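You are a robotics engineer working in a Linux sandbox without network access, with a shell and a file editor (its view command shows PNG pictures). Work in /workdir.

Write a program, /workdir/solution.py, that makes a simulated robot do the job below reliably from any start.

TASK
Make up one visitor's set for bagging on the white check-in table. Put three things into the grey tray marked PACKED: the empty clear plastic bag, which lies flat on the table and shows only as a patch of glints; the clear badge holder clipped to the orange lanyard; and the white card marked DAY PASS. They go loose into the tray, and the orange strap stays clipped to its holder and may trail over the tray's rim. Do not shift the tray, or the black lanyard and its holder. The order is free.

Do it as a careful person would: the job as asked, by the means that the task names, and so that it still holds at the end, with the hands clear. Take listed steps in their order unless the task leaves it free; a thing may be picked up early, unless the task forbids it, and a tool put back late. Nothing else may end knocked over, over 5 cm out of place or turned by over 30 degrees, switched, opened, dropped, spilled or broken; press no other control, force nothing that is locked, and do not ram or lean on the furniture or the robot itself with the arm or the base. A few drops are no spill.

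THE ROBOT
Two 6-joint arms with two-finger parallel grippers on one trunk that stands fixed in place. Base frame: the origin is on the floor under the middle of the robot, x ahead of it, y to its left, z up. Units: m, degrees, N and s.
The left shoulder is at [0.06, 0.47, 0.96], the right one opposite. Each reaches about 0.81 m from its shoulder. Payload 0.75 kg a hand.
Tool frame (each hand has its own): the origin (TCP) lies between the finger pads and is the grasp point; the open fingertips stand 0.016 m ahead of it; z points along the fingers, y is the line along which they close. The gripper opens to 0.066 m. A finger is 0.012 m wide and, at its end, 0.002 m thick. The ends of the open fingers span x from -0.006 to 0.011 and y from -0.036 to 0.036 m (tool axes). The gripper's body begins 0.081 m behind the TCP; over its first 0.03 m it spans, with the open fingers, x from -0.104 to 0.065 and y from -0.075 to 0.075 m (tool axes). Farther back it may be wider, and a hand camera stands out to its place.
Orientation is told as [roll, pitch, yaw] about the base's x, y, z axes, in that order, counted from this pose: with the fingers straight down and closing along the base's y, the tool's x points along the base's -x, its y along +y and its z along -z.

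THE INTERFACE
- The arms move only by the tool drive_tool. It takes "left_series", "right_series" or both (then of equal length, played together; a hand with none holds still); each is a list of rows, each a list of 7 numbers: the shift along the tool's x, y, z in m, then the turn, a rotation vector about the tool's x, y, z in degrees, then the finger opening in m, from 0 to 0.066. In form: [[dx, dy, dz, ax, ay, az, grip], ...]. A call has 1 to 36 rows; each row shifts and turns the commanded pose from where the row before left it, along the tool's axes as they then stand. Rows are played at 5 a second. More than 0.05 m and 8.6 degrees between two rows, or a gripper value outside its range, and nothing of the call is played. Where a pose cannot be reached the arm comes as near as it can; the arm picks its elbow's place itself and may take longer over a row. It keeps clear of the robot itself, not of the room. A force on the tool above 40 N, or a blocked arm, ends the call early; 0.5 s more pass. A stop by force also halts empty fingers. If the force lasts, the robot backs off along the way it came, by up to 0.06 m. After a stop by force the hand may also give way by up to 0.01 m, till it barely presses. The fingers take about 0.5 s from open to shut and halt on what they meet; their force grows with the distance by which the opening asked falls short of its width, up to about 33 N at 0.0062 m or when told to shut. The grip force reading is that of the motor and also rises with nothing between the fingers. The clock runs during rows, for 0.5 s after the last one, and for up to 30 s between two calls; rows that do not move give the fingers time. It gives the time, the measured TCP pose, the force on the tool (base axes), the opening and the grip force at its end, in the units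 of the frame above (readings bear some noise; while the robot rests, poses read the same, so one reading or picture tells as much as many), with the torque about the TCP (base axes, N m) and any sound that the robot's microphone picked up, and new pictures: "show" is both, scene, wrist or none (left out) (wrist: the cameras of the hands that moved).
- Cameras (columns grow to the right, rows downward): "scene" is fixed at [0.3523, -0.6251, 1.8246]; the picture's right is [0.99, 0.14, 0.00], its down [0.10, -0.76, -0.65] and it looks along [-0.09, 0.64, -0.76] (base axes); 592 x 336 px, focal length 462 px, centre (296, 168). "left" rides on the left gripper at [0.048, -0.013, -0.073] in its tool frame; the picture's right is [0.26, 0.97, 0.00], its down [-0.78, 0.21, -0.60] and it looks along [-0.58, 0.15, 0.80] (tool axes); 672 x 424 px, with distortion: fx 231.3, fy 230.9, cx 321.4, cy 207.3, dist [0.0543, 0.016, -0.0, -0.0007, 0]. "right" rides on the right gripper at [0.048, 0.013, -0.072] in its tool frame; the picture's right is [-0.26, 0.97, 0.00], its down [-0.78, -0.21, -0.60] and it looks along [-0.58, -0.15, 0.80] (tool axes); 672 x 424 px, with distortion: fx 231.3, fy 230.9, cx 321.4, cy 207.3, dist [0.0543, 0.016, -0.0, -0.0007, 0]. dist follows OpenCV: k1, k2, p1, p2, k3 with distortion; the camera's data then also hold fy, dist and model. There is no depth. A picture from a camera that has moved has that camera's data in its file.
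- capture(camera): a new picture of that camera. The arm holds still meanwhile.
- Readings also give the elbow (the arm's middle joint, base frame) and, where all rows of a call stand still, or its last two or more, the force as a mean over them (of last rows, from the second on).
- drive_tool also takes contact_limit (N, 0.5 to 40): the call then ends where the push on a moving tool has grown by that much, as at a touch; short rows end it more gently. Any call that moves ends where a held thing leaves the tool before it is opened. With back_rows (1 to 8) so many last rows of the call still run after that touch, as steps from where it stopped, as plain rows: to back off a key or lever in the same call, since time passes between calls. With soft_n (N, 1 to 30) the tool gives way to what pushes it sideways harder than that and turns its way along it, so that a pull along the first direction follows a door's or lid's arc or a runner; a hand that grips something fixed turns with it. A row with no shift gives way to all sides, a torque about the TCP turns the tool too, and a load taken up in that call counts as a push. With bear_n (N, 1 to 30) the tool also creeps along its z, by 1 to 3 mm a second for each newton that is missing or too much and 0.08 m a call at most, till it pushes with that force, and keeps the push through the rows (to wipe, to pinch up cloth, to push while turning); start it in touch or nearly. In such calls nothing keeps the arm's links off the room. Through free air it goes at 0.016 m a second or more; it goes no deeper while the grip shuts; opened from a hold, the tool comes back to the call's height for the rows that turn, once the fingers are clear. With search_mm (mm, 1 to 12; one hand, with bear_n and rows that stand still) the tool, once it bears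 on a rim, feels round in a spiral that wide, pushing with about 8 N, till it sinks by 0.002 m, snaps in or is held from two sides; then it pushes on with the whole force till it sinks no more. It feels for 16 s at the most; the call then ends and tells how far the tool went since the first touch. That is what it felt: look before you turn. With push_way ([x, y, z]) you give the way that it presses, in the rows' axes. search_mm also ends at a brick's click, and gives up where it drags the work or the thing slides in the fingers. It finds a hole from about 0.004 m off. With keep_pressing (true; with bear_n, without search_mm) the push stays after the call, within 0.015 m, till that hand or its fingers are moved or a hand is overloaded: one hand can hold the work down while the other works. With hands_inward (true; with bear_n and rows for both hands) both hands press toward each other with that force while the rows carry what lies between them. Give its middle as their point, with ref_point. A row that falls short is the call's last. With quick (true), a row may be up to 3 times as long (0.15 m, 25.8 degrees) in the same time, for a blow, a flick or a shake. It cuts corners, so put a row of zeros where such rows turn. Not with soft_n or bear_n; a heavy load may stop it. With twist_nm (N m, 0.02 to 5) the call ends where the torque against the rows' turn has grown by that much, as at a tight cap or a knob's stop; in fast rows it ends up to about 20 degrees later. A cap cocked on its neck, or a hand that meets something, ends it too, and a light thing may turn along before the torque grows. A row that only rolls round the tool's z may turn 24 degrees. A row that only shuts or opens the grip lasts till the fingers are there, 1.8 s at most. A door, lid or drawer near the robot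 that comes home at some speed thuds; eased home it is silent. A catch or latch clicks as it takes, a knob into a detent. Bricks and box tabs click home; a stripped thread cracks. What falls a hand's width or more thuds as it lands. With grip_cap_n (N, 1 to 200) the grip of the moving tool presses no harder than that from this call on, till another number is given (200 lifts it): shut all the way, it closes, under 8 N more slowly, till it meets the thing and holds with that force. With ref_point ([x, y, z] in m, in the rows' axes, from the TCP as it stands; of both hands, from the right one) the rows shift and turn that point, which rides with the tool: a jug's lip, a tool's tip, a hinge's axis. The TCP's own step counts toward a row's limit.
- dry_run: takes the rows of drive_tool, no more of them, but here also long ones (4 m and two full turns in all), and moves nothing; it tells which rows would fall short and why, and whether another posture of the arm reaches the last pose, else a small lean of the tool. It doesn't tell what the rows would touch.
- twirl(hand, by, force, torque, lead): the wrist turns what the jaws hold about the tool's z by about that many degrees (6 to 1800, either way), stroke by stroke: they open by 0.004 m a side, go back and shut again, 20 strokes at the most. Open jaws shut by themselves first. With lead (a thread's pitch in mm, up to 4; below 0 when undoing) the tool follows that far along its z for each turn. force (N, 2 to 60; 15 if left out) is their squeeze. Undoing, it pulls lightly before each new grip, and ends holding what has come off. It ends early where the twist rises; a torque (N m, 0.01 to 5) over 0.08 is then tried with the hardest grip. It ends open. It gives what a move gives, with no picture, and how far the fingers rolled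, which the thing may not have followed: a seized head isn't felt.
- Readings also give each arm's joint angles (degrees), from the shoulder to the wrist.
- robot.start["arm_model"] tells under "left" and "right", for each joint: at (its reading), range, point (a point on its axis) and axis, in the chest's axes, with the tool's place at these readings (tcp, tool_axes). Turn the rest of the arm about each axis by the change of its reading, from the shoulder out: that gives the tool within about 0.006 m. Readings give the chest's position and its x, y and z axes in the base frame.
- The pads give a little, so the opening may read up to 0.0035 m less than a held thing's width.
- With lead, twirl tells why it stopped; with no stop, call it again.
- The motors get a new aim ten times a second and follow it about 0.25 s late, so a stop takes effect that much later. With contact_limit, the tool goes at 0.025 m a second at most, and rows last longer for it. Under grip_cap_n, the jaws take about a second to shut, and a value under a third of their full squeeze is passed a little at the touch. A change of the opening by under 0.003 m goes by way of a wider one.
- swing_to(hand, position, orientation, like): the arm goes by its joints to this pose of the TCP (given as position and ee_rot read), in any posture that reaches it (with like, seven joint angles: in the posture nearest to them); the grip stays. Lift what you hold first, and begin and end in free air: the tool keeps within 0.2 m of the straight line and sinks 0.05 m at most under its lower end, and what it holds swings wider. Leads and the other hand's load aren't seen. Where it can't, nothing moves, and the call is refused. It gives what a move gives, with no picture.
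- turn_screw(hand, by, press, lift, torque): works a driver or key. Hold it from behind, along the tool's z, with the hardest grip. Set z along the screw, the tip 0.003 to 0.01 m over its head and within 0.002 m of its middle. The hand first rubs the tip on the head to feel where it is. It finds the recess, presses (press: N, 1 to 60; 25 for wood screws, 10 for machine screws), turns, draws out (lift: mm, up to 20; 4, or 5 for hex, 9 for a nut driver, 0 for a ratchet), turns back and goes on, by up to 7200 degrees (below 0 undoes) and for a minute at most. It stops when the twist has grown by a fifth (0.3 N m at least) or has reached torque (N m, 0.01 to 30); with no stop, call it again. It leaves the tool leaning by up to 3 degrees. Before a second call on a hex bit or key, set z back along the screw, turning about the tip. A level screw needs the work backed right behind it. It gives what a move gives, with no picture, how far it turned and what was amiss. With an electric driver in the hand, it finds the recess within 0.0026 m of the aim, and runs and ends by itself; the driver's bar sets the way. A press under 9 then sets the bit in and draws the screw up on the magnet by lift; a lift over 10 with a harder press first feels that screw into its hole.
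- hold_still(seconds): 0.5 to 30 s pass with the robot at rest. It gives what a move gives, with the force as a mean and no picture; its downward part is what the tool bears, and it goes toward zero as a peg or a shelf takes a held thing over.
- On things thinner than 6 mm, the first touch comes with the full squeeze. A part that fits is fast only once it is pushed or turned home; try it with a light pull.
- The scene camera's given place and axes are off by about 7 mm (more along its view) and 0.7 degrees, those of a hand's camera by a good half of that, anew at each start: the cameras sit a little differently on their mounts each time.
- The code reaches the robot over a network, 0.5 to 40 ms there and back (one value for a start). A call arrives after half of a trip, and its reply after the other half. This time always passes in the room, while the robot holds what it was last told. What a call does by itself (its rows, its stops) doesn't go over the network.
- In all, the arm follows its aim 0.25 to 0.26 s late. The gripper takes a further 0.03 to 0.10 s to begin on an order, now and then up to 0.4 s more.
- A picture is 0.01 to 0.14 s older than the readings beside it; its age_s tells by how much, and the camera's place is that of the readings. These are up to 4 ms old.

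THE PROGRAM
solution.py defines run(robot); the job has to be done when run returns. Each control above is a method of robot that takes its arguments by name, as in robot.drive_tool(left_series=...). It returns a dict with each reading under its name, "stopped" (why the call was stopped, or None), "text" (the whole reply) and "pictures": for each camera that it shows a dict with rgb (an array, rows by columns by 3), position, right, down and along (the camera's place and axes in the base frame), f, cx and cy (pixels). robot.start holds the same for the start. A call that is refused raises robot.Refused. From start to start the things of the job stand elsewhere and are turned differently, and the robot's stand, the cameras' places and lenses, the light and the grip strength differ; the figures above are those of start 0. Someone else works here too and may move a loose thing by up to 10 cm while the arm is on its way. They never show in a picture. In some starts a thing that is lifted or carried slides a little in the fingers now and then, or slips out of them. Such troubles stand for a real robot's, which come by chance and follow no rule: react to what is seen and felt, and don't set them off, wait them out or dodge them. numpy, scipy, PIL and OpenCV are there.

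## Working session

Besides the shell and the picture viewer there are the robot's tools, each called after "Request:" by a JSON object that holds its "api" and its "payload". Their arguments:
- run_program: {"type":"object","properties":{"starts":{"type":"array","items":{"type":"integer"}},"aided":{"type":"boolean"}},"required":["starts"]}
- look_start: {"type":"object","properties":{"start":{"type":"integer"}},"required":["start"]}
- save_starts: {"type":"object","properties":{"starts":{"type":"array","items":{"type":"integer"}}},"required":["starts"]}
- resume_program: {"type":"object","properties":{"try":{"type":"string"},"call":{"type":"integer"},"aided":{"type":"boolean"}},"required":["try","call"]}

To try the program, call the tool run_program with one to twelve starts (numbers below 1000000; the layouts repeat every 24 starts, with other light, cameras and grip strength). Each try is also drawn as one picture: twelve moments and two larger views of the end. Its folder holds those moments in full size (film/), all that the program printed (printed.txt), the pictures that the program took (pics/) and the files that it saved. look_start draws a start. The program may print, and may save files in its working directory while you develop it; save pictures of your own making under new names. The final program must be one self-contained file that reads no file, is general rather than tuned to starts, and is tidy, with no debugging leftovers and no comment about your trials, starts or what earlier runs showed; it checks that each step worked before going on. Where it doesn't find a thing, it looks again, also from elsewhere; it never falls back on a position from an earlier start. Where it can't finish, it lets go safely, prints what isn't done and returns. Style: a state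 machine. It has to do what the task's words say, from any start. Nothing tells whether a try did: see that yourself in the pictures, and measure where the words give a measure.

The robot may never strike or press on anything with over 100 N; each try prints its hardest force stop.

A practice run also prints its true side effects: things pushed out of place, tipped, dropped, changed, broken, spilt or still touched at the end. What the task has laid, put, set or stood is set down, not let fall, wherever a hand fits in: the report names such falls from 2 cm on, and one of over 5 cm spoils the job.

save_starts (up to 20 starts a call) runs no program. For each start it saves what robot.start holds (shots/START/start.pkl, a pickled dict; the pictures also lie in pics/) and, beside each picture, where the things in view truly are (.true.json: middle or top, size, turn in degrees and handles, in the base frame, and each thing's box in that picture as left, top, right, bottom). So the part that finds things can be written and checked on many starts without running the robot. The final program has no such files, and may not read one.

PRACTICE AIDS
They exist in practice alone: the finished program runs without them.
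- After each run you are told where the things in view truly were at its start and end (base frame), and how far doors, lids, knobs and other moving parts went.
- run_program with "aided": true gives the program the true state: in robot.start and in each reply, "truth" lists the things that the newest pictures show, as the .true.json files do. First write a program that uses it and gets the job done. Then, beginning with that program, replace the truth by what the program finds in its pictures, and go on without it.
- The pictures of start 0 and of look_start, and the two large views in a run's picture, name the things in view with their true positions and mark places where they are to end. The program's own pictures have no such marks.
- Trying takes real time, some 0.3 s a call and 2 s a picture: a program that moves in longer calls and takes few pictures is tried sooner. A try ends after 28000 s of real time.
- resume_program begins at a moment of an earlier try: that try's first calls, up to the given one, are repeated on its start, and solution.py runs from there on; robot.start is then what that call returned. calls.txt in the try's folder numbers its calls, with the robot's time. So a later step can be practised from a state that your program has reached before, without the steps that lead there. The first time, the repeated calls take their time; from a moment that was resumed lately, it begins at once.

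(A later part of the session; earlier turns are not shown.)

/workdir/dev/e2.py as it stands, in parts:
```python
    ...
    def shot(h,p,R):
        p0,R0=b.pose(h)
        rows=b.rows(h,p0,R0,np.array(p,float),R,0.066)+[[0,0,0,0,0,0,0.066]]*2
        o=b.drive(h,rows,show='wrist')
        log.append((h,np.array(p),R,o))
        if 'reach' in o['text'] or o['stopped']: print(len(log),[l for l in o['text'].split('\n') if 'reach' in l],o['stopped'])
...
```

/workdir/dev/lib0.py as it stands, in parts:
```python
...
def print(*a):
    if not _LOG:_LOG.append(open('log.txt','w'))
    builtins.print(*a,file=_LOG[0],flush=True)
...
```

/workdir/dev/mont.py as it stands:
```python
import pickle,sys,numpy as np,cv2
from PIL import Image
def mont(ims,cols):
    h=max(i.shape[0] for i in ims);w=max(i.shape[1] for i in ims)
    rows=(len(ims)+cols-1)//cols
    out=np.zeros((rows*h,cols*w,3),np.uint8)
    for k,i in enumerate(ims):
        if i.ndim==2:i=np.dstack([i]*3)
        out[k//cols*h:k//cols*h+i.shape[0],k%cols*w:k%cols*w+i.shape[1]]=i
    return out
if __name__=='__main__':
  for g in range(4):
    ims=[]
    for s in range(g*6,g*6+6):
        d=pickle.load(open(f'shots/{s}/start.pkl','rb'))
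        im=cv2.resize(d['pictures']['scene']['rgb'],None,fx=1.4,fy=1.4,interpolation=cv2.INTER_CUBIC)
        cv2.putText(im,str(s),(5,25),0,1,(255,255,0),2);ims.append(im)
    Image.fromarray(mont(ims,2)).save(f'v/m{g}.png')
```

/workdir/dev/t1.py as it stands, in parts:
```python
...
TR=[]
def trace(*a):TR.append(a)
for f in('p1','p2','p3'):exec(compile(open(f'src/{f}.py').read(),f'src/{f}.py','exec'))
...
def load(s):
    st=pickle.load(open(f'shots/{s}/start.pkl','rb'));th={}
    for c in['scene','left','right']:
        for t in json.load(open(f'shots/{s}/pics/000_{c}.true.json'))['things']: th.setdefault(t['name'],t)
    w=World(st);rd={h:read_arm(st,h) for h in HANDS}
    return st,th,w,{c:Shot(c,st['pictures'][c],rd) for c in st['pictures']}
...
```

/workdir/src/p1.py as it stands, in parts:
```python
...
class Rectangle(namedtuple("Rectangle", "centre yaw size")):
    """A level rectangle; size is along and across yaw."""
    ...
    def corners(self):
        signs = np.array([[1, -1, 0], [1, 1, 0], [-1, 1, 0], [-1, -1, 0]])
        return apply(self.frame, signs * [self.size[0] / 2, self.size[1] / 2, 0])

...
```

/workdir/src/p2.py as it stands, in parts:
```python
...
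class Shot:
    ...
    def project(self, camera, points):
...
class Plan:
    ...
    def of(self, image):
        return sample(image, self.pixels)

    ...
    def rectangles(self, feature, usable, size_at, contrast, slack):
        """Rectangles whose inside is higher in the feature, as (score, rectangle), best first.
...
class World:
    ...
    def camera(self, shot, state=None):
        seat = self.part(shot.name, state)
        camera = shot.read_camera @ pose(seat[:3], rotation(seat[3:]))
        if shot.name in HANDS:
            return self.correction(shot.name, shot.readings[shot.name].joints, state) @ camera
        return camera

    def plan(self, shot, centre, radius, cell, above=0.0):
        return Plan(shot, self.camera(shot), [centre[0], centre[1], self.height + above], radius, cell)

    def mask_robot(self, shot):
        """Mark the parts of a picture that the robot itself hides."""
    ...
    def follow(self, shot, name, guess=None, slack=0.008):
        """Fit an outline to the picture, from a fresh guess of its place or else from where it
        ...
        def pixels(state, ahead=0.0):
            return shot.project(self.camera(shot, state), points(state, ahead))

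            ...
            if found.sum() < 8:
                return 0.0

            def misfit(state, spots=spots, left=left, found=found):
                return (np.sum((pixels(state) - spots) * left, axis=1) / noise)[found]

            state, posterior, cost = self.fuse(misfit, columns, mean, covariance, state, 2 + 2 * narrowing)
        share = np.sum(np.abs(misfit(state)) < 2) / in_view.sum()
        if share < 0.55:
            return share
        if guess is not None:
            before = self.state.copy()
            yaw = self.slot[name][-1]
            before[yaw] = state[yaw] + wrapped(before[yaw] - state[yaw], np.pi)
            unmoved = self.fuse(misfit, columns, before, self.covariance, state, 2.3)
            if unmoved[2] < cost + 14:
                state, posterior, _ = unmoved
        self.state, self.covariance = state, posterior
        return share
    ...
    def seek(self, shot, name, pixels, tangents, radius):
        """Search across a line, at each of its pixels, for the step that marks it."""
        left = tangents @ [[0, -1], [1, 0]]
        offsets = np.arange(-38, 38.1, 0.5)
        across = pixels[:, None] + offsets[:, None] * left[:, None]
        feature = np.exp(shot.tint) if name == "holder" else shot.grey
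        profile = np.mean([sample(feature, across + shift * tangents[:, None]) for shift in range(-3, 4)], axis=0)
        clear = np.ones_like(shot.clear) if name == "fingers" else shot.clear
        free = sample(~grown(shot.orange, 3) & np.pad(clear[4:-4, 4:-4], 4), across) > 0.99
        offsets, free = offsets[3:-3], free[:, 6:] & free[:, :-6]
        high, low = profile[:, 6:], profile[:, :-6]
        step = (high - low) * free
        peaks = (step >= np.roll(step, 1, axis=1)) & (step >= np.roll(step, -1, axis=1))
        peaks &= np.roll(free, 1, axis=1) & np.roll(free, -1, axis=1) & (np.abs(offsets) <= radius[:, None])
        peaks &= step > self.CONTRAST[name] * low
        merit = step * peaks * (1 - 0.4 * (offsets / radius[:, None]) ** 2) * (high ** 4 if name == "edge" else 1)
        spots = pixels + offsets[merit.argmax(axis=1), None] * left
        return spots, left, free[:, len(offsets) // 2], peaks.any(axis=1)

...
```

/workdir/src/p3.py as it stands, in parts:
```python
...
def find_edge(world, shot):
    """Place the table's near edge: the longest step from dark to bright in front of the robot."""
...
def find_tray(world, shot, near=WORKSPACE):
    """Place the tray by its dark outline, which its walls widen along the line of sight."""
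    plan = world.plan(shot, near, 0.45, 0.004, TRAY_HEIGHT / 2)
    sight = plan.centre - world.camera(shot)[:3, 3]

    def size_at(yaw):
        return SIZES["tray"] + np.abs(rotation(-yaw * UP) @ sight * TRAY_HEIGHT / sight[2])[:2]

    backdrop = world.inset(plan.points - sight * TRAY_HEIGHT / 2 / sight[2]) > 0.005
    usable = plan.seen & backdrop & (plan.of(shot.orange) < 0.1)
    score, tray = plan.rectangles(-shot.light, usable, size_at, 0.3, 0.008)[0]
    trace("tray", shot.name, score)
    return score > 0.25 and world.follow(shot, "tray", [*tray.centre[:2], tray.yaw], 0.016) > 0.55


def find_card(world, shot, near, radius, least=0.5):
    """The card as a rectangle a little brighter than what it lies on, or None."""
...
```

```bash
cd /workdir && cat > dev/t2.py <<'E'
exec(open('dev/t1.py').read().split("if __name__")[0])
ims=[]
for s,cam in((6,'scene'),(26,'scene'),(31,'scene'),(13,'scene'),(23,'scene'),(38,'scene')):
    st,th,w,S=load(s);sh=S[cam];t=th['packed tray']
    r=Rectangle(np.array([*t['centre'][:2],.94]),t['yaw']*DEG,t['size'][:2])
    k=3;im=cv2.resize(sh.rgb.astype(np.uint8),None,fx=k,fy=k,interpolation=cv2.INTER_CUBIC)
    im=(255*(im/255)**.7).astype(np.uint8)
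    P=lambda p:((sh.project(w.camera(sh),p)+.5)*k).astype(np.int32)
    for z in(0,.05):cv2.polylines(im,[P(r.corners()+[0,0,z])],True,(255,0,0) if z else (0,255,0))
    c=th['day pass'];cv2.polylines(im,[P(Rectangle(np.array(c['centre']),c['yaw']*DEG,c['size'][:2]).corners())],True,(0,0,255))
    u,v=P(r.centre);im=np.pad(im,((300,300),(300,300),(0,0)))
    ims.append(im[v+300-230:v+300+190,u+300-260:u+300+260]);print(t)
Image.fromarray(mont(ims,3)).save('v/a.png')
E
python dev/t2.py
```

```text
{'name': 'packed tray', 'centre': [0.45, 0.082, 0.965], 'size': [0.2, 0.26, 0.05], 'yaw': -6.0, 'tilt': 0, 'foot_top_z': [0.94, 0.99], 'box': [231, 145, 349, 256]}
{'name': 'packed tray', 'centre': [0.41, 0.04, 0.965], 'size': [0.2, 0.26, 0.05], 'yaw': -90.0, 'tilt': 0, 'foot_top_z': [0.94, 0.99], 'box': [289, 173, 436, 312]}
{'name': 'packed tray', 'centre': [0.41, 0.09, 0.965], 'size': [0.2, 0.26, 0.05], 'yaw': -90.0, 'tilt': 0, 'foot_top_z': [0.94, 0.99], 'box': [167, 160, 303, 274]}
{'name': 'packed tray', 'centre': [0.425, 0.007, 0.965], 'size': [0.2, 0.26, 0.05], 'yaw': -75.0, 'tilt': 0, 'foot_top_z': [0.94, 0.99], 'box': [269, 176, 431, 295]}
{'name': 'packed tray', 'centre': [0.42, 0.038, 0.965], 'size': [0.2, 0.26, 0.05], 'yaw': -89.0, 'tilt': 0, 'foot_top_z': [0.94, 0.99], 'box': [276, 162, 422, 280]}
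{'name': 'packed tray', 'centre': [0.395, -0.015, 0.965], 'size': [0.2, 0.26, 0.05], 'yaw': 89.0, 'tilt': 0, 'foot_top_z': [0.94, 0.99], 'box': [160, 144, 295, 245]}
```

View /workdir/v/a.png

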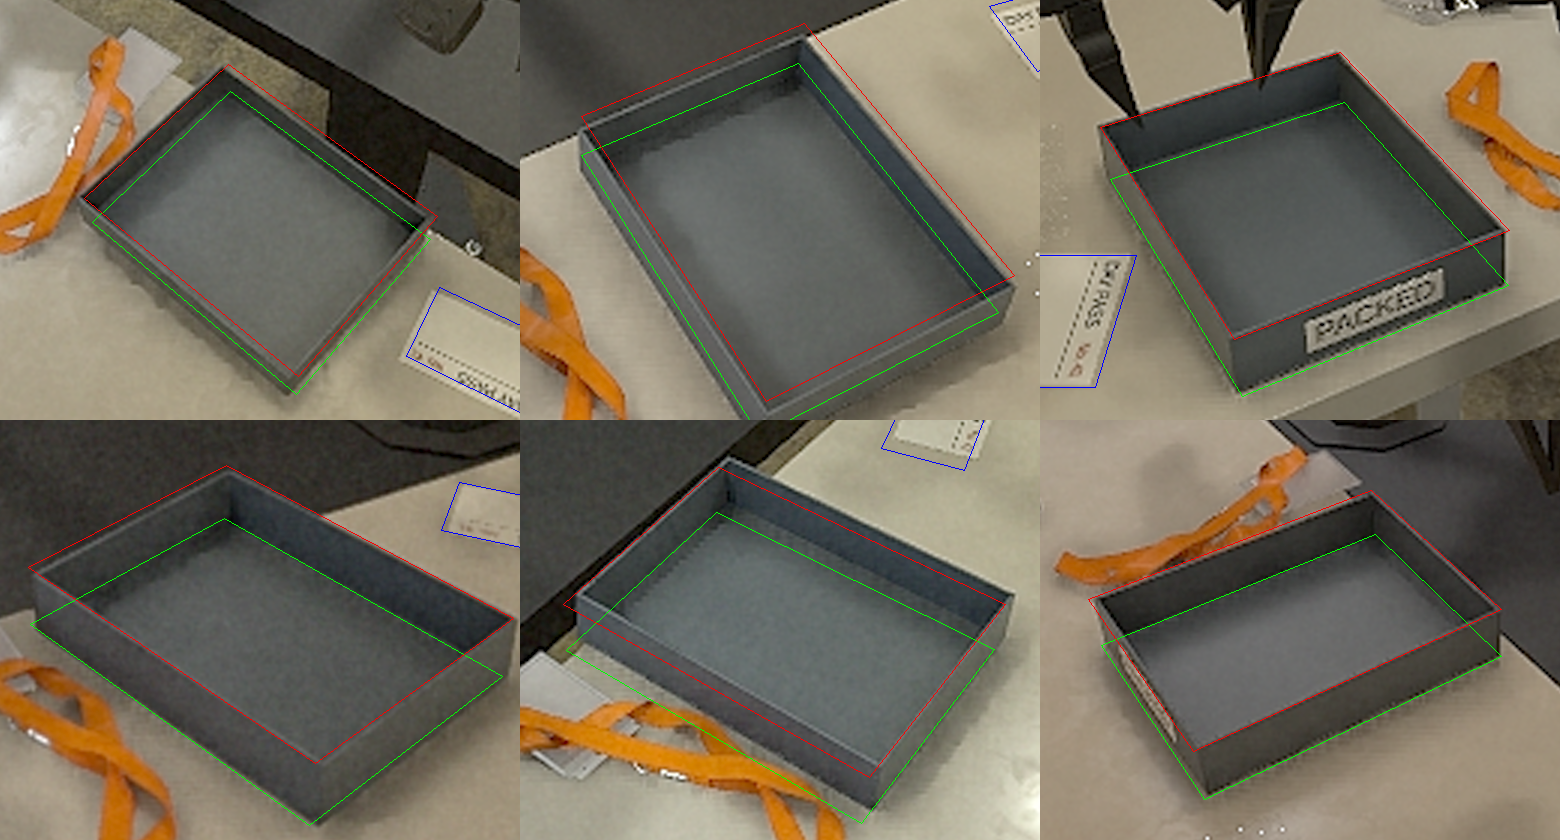

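```bash
cd /workdir && python - <<'E'
s=open('src/p2.py').read()
s=s.replace("""        merit = step * peaks * (1 - 0.4 * (offsets / radius[:, None]) ** 2) * (high ** 4 if name == "edge" else 1)
""","""        unlike_shadow = {"edge": high ** 4, "tray": (low + 1) ** -3}.get(name, 1)
        merit = step * peaks * unlike_shadow * (1 - 0.4 * (offsets / radius[:, None]) ** 2)
""")
open('src/p2.py','w').write(s)
s=open('src/p3.py').read()
s=s.replace("""    score, tray = plan.rectangles(-shot.light, usable, size_at, 0.3, 0.008)[0]""","""    darkness = np.median(plan.of(shot.grey)[usable]) / shot.grey
    score, tray = plan.rectangles(darkness, usable, size_at, 0.6, 0.008)[0]""").replace("tray.yaw], 0.016)","tray.yaw], 0.024)")
open('src/p3.py','w').write(s)
E
OMP_NUM_THREADS=1 python dev/t1.py
```

```text
0 1 1 -17 -2.3 [-7, -5, -90] [-7, -3, 0] | 1.00 0.00 1.00 [-3, -1, 0] [ 0. -0.  0.  1.  0. -2.] [0.69, 1.0, 0.99] 0.6
1 1 1 -33 -1.0 [-25, -8, -89] [-23, -4, -1] | 1.00 1.00 1.00 [-8, -3, -1] [-0. -0. -0.  3.  0.  0.] [0.55, 1.0, 0.84] 0.6
2 1 1 -10 -0.1 [13, 23, 89] [-9, 28, -1] | 0.97 0.72 1.00 [-5, 5, 0] [-0.  1.  1. -1. -1.  1.] [0.65, 0.97, 0.72] 0.6
3 1 1 -5 -0.9 [-11, -1, 87] [1, 0, -1] | 1.00 1.00 0.96 None [ 0. -0. -0.  1. -1. -2.] [0.46, 0.86, 0.27] 0.6
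4 1 1 -17 -0.5 [-15, -10, 90] [-14, -8, -1] | 1.00 1.00 1.00 [0, -3, -1] [ 0. -0. -0.  3. -2. -0.] [0.6, 0.98, 0.89] 0.6
5 1 1 -2 -0.0 [1, -20, 89] [1, -4, 0] | 1.00 1.00 1.00 [0, -9, 0] [-2. -1. -0.  8.  2.  2.] [0.55, 0.63, 0.71] 0.6
6 1 1 0 -0.6 [2, -4, 89] [3, -4, 0] | 0.90 1.00 0.96 [-2, -4, 0] [ 0. -0. -0. -1. -1. -6.] [0.52, 1.0, 0.56] 0.6
7 1 1 -15 0.7 [-15, 5, -90] [-18, 8, 0] | 1.00 0.89 1.00 [-4, 9, 0] [ 0. -1. -0.  2. -2. -1.] [0.6, 0.76, 0.96] 0.6
8 1 1 -7 0.2 [-7, 11, -89] [-8, 10, 0] | 0.77 0.73 1.00 [-1, 10, 0] [ 0. -0. -0. -0. -2. -0.] [0.5, 0.98, 0.81] 0.6
9 1 1 -9 -1.2 [-4, -19, 90] [0, -22, 0] | 0.97 0.46 1.00 [-96, -140, 30] [ 1. -1. -1.  4. -8.  1.] [0.67, 0.98, 0.4] 0.6
10 1 1 -3 0.2 [-3, -9, -89] [-5, -8, 0] | 0.97 1.00 1.00 [-1, -6, 0] [ 0. -0. -0.  4. -1.  0.] [0.5, 0.98, 0.6] 0.7
11 1 1 -1 0.1 [4, 24, -90] [1, 13, -1] | 0.97 0.76 1.00 [0, 7, -1] [-0.  0.  0. -0.  2.  1.] [0.79, 1.01, 1.01] 0.7
12 1 1 8 -0.0 [11, -10, -90] [7, -8, 1] | 1.00 0.70 1.00 [5, 1, 0] [ 2.  0.  0. -3. -1.  1.] [0.77, 0.98, 0.92] 0.7
13 1 1 0 0.5 [-2, 1, -89] [-4, 3, 1] | 1.00 1.00 1.00 [-1, 3, 0] [-1. -0.  0.  1. -1.  4.] [0.49, 0.97, 0.87] 0.7
14 1 1 -11 -0.6 [-8, -14, -90] [-8, -9, -1] | 1.00 0.00 1.00 [-3, -4, 0] [ 1. -0.  0. -2. -1. -3.] [0.66, 0.99, 0.96] 0.6
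15 1 1 -2 0.2 [-5, -11, -90] [-4, -13, 0] | 1.00 0.87 1.00 [-1, 0, 0] [ 1. -0. -0. -1. -4.  2.] [0.67, 0.88, 0.66] 0.6
16 1 1 8 0.0 [9, 6, 90] [6, 8, -1] | 0.97 0.96 1.00 [9, 5, 0] [-1.  0.  0.  0. -1. -0.] [0.73, 0.99, 0.45] 0.6
17 1 1 -4 -1.2 [0, 6, 89] [3, 9, -2] | 1.00 0.61 1.00 [3, -5, -2] [ 0. -0.  0.  2.  1.  4.] [0.67, 1.01, 0.8] 0.6
18 1 1 -10 -0.1 [-6, -12, -90] [-10, -11, 0] | 0.97 1.00 1.00 [-6, -8, 0] [ 1.  0.  0.  3.  0. -2.] [0.61, 1.0, 0.74] 0.6
19 1 1 2 0.5 [5, -6, -89] [0, -4, 0] | 1.00 0.96 1.00 [-3, -7, 0] [-2.  0.  0.  3. -1.  1.] [0.82, 0.99, 0.7] 0.7
20 1 1 -24 -0.9 [-9, 3, 89] [-20, 2, -1] | 0.97 0.91 1.00 [-13, -4, 0] [-2. -0. -0.  3.  0. -0.] [0.48, 0.76, 0.57] 0.7
21 1 1 -14 -0.7 [-14, -8, 89] [-8, -2, 0] | 1.00 0.97 0.26 [-7, 1, -1] [ 1. -0. -0. -4. -1. -3.] [0.72, 0.97, 0.49] 0.7
22 1 1 -23 0.6 [1, -6, -90] [-24, -2, 1] | 1.00 1.00 1.00 [-5, 1, 0] [-3. -1. -1.  4. -2.  1.] [0.64, 0.59, 0.99] 0.6
23 1 1 1 -0.2 [2, 3, 90] [1, 7, 0] | 1.00 0.60 1.00 [-1, -1, 0] [-0. -0. -0.  0.  1. -1.] [0.45, 0.99, 0.7] 0.6
24 1 1 -7 -0.4 [-17, -4, 89] [-5, -4, -1] | 0.80 0.95 1.00 [1, 0, -1] [ 0. -0. -0.  2.  0.  1.] [0.45, 0.98, 0.84] 0.7
25 1 1 -20 0.4 [-19, 12, -89] [-123, -401, 86] | 1.00 1.00 1.00 [-1, -2, -1] [-1. -0. -0.  2. -0. -0.] [0.96, 0.56, 0.84] 0.6
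26 1 1 4 0.3 [25, -10, -90] [1, -9, 0] | 1.00 0.64 0.96 [1, -3, 0] [-2. -0. -1.  2. -1.  1.] [0.74, 0.99, 0.65] 0.7
27 1 1 -1 0.4 [-13, -5, -89] [-4, 1, 0] | 1.00 0.00 1.00 [-3, 5, 0] [ 0. -0. -0. -0. -0. -2.] [0.52, 0.96, 0.65] 0.6
28 1 1 -11 -0.3 [-7, -13, 89] [-9, -12, 0] | 0.93 1.00 1.00 [4, -8, 0] [-0. -1. -0.  3. -2.  1.] [0.52, 0.98, 0.93] 0.6
29 1 1 -20 -1.6 [-12, -34, 89] [-10, -19, -1] | 1.00 0.94 0.97 [-4, -16, -1] [-2. -1. -1. 11.  3.  2.] [0.5, 1.0, 0.69] 0.6
30 1 1 -11 -0.9 [-9, 0, 89] [-6, 0, 0] | 0.77 0.95 1.00 [-4, -1, 0] [ 0. -0. -0. -1.  0. -6.] [0.53, 1.0, 0.74] 0.6
31 1 1 -4 1.3 [-3, -32, 90] [-7, -14, 0] | 0.97 0.67 0.54 [-8, 0, 0] [ 0. -0. -0.  5. -3. -1.] [0.67, 1.0, 0.81] 0.6
32 1 1 -16 -1.2 [-15, -1, -90] [-12, 0, -1] | 0.93 0.79 1.00 [-5, 0, -1] [ 0. -0.  0.  1. -1. -1.] [0.5, 0.67, 0.97] 0.6
33 1 1 -5 0.1 [-2, -16, -89] [-6, -13, 0] | 0.73 1.00 0.96 [-135, -60, 29] [-0. -0. -0.  1.  1.  4.] [0.61, 0.98, 0.36] 0.6
34 1 1 -4 0.7 [-3, -5, -89] [-8, -3, 0] | 0.70 0.00 1.00 [-9, -17, 1] [-0.  1.  1.  3. -1. -0.] [0.5, 0.97, 0.88] 0.6
35 1 1 13 -0.1 [32, 2, 89] [14, 1, -1] | 0.93 0.38 1.00 [5, 1, -1] [-0.  0.  0.  1. -0.  1.] [0.8, 1.0, 1.01] 0.6
36 1 1 3 0.1 [5, -10, -90] [3, -11, 1] | 0.93 0.52 1.00 [4, -1, 0] [ 0.  0.  0. -2. -1.  2.] [0.62, 0.98, 0.81] 0.6
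37 1 1 -6 -0.1 [-7, 6, -90] [-5, 9, 0] | 0.97 0.00 1.00 [-2, 5, 0] [-1.  0.  0.  1.  0.  3.] [0.7, 0.99, 0.88] 0.6
38 1 1 -6 -0.4 [-16, -11, 89] [-4, -9, -1] | 1.00 0.00 1.00 [-2, -3, -1] [ 1.  0.  0. -3. -1. -3.] [0.46, 0.99, 0.94] 0.7
39 1 1 7 0.4 [28, -15, 90] [7, -17, 0] | 1.00 0.89 1.00 [6, -1, 0] [-2. -0. -0. -2. -5. -0.] [0.67, 0.97, 0.7] 0.7
```

```bash
cd /workdir && python - <<'E'
s=open('src/p2.py').read()
s=s.replace("""        if share < 0.55:
            return share
""","""        trace("follow", name, shot, share, spots[found], pixels(state)[in_view], pixels(mean)[in_view])
        if share < 0.55:
            return share
""")
open('src/p2.py','w').write(s)
s=open('dev/t1.py').read()
s=s.replace("def trace(*a):TR.append(a)","FO=[]\ndef trace(*a):(FO if a[0]=='follow' else TR).append(a)")
s=s.replace("if __name__","""def drawf(f,size=400):
    _,name,shot,share,spots,fit,prior=f
    allp=np.vstack([spots,fit,prior]);c=(allp.min(0)+allp.max(0))/2;r=max(np.ptp(allp,axis=0).max()/2+18,50);k=size/2/r
    M=np.array([[k,0,size/2-k*c[0]],[0,k,size/2-k*c[1]]]);im=cv2.warpAffine((255*(shot.rgb/255)**.75).astype(np.uint8),M,(size,size),flags=cv2.INTER_CUBIC)
    for P,col,rad in((prior,(0,100,255),1),(spots,(255,0,0),2),(fit,(0,255,0),1)):
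        for p in P@M[:,:2].T+M[:,2]:cv2.circle(im,tuple(np.round(p).astype(int).tolist()),rad,col,-1)
    cv2.putText(im,f'{name} {shot.name} {share:.2f}',(4,14),0,.5,(255,255,0),1);return im
if __name__""")
open('dev/t1.py','w').write(s)
E
cat > dev/t2.py <<'E'
exec(open('dev/t1.py').read().split("if __name__")[0])
ims=[]
for s in map(int,sys.argv[1:]):
    st,th,w,S=load(s);sc=S['scene'];FO.clear()
    w.mask_robot(sc);e=find_edge(w,sc);t=find_tray(w,sc);c=find_card(w,sc,[.45,.2],.45)
    L=S['left'];f=w.follow(L,'fingers');w.mask_robot(L);c=find_card(w,L,th['day pass']['centre'],.2,.45);b=w.follow(L,'edge');a=w.follow(L,'tray')
    ims+=[drawf(f) for f in FO if f[1]=='tray']
Image.fromarray(mont(ims,4)).save('v/a.png')
E
python dev/t2.py 5 22 26 29 31 35 38 27
```

```text
(no output)
```

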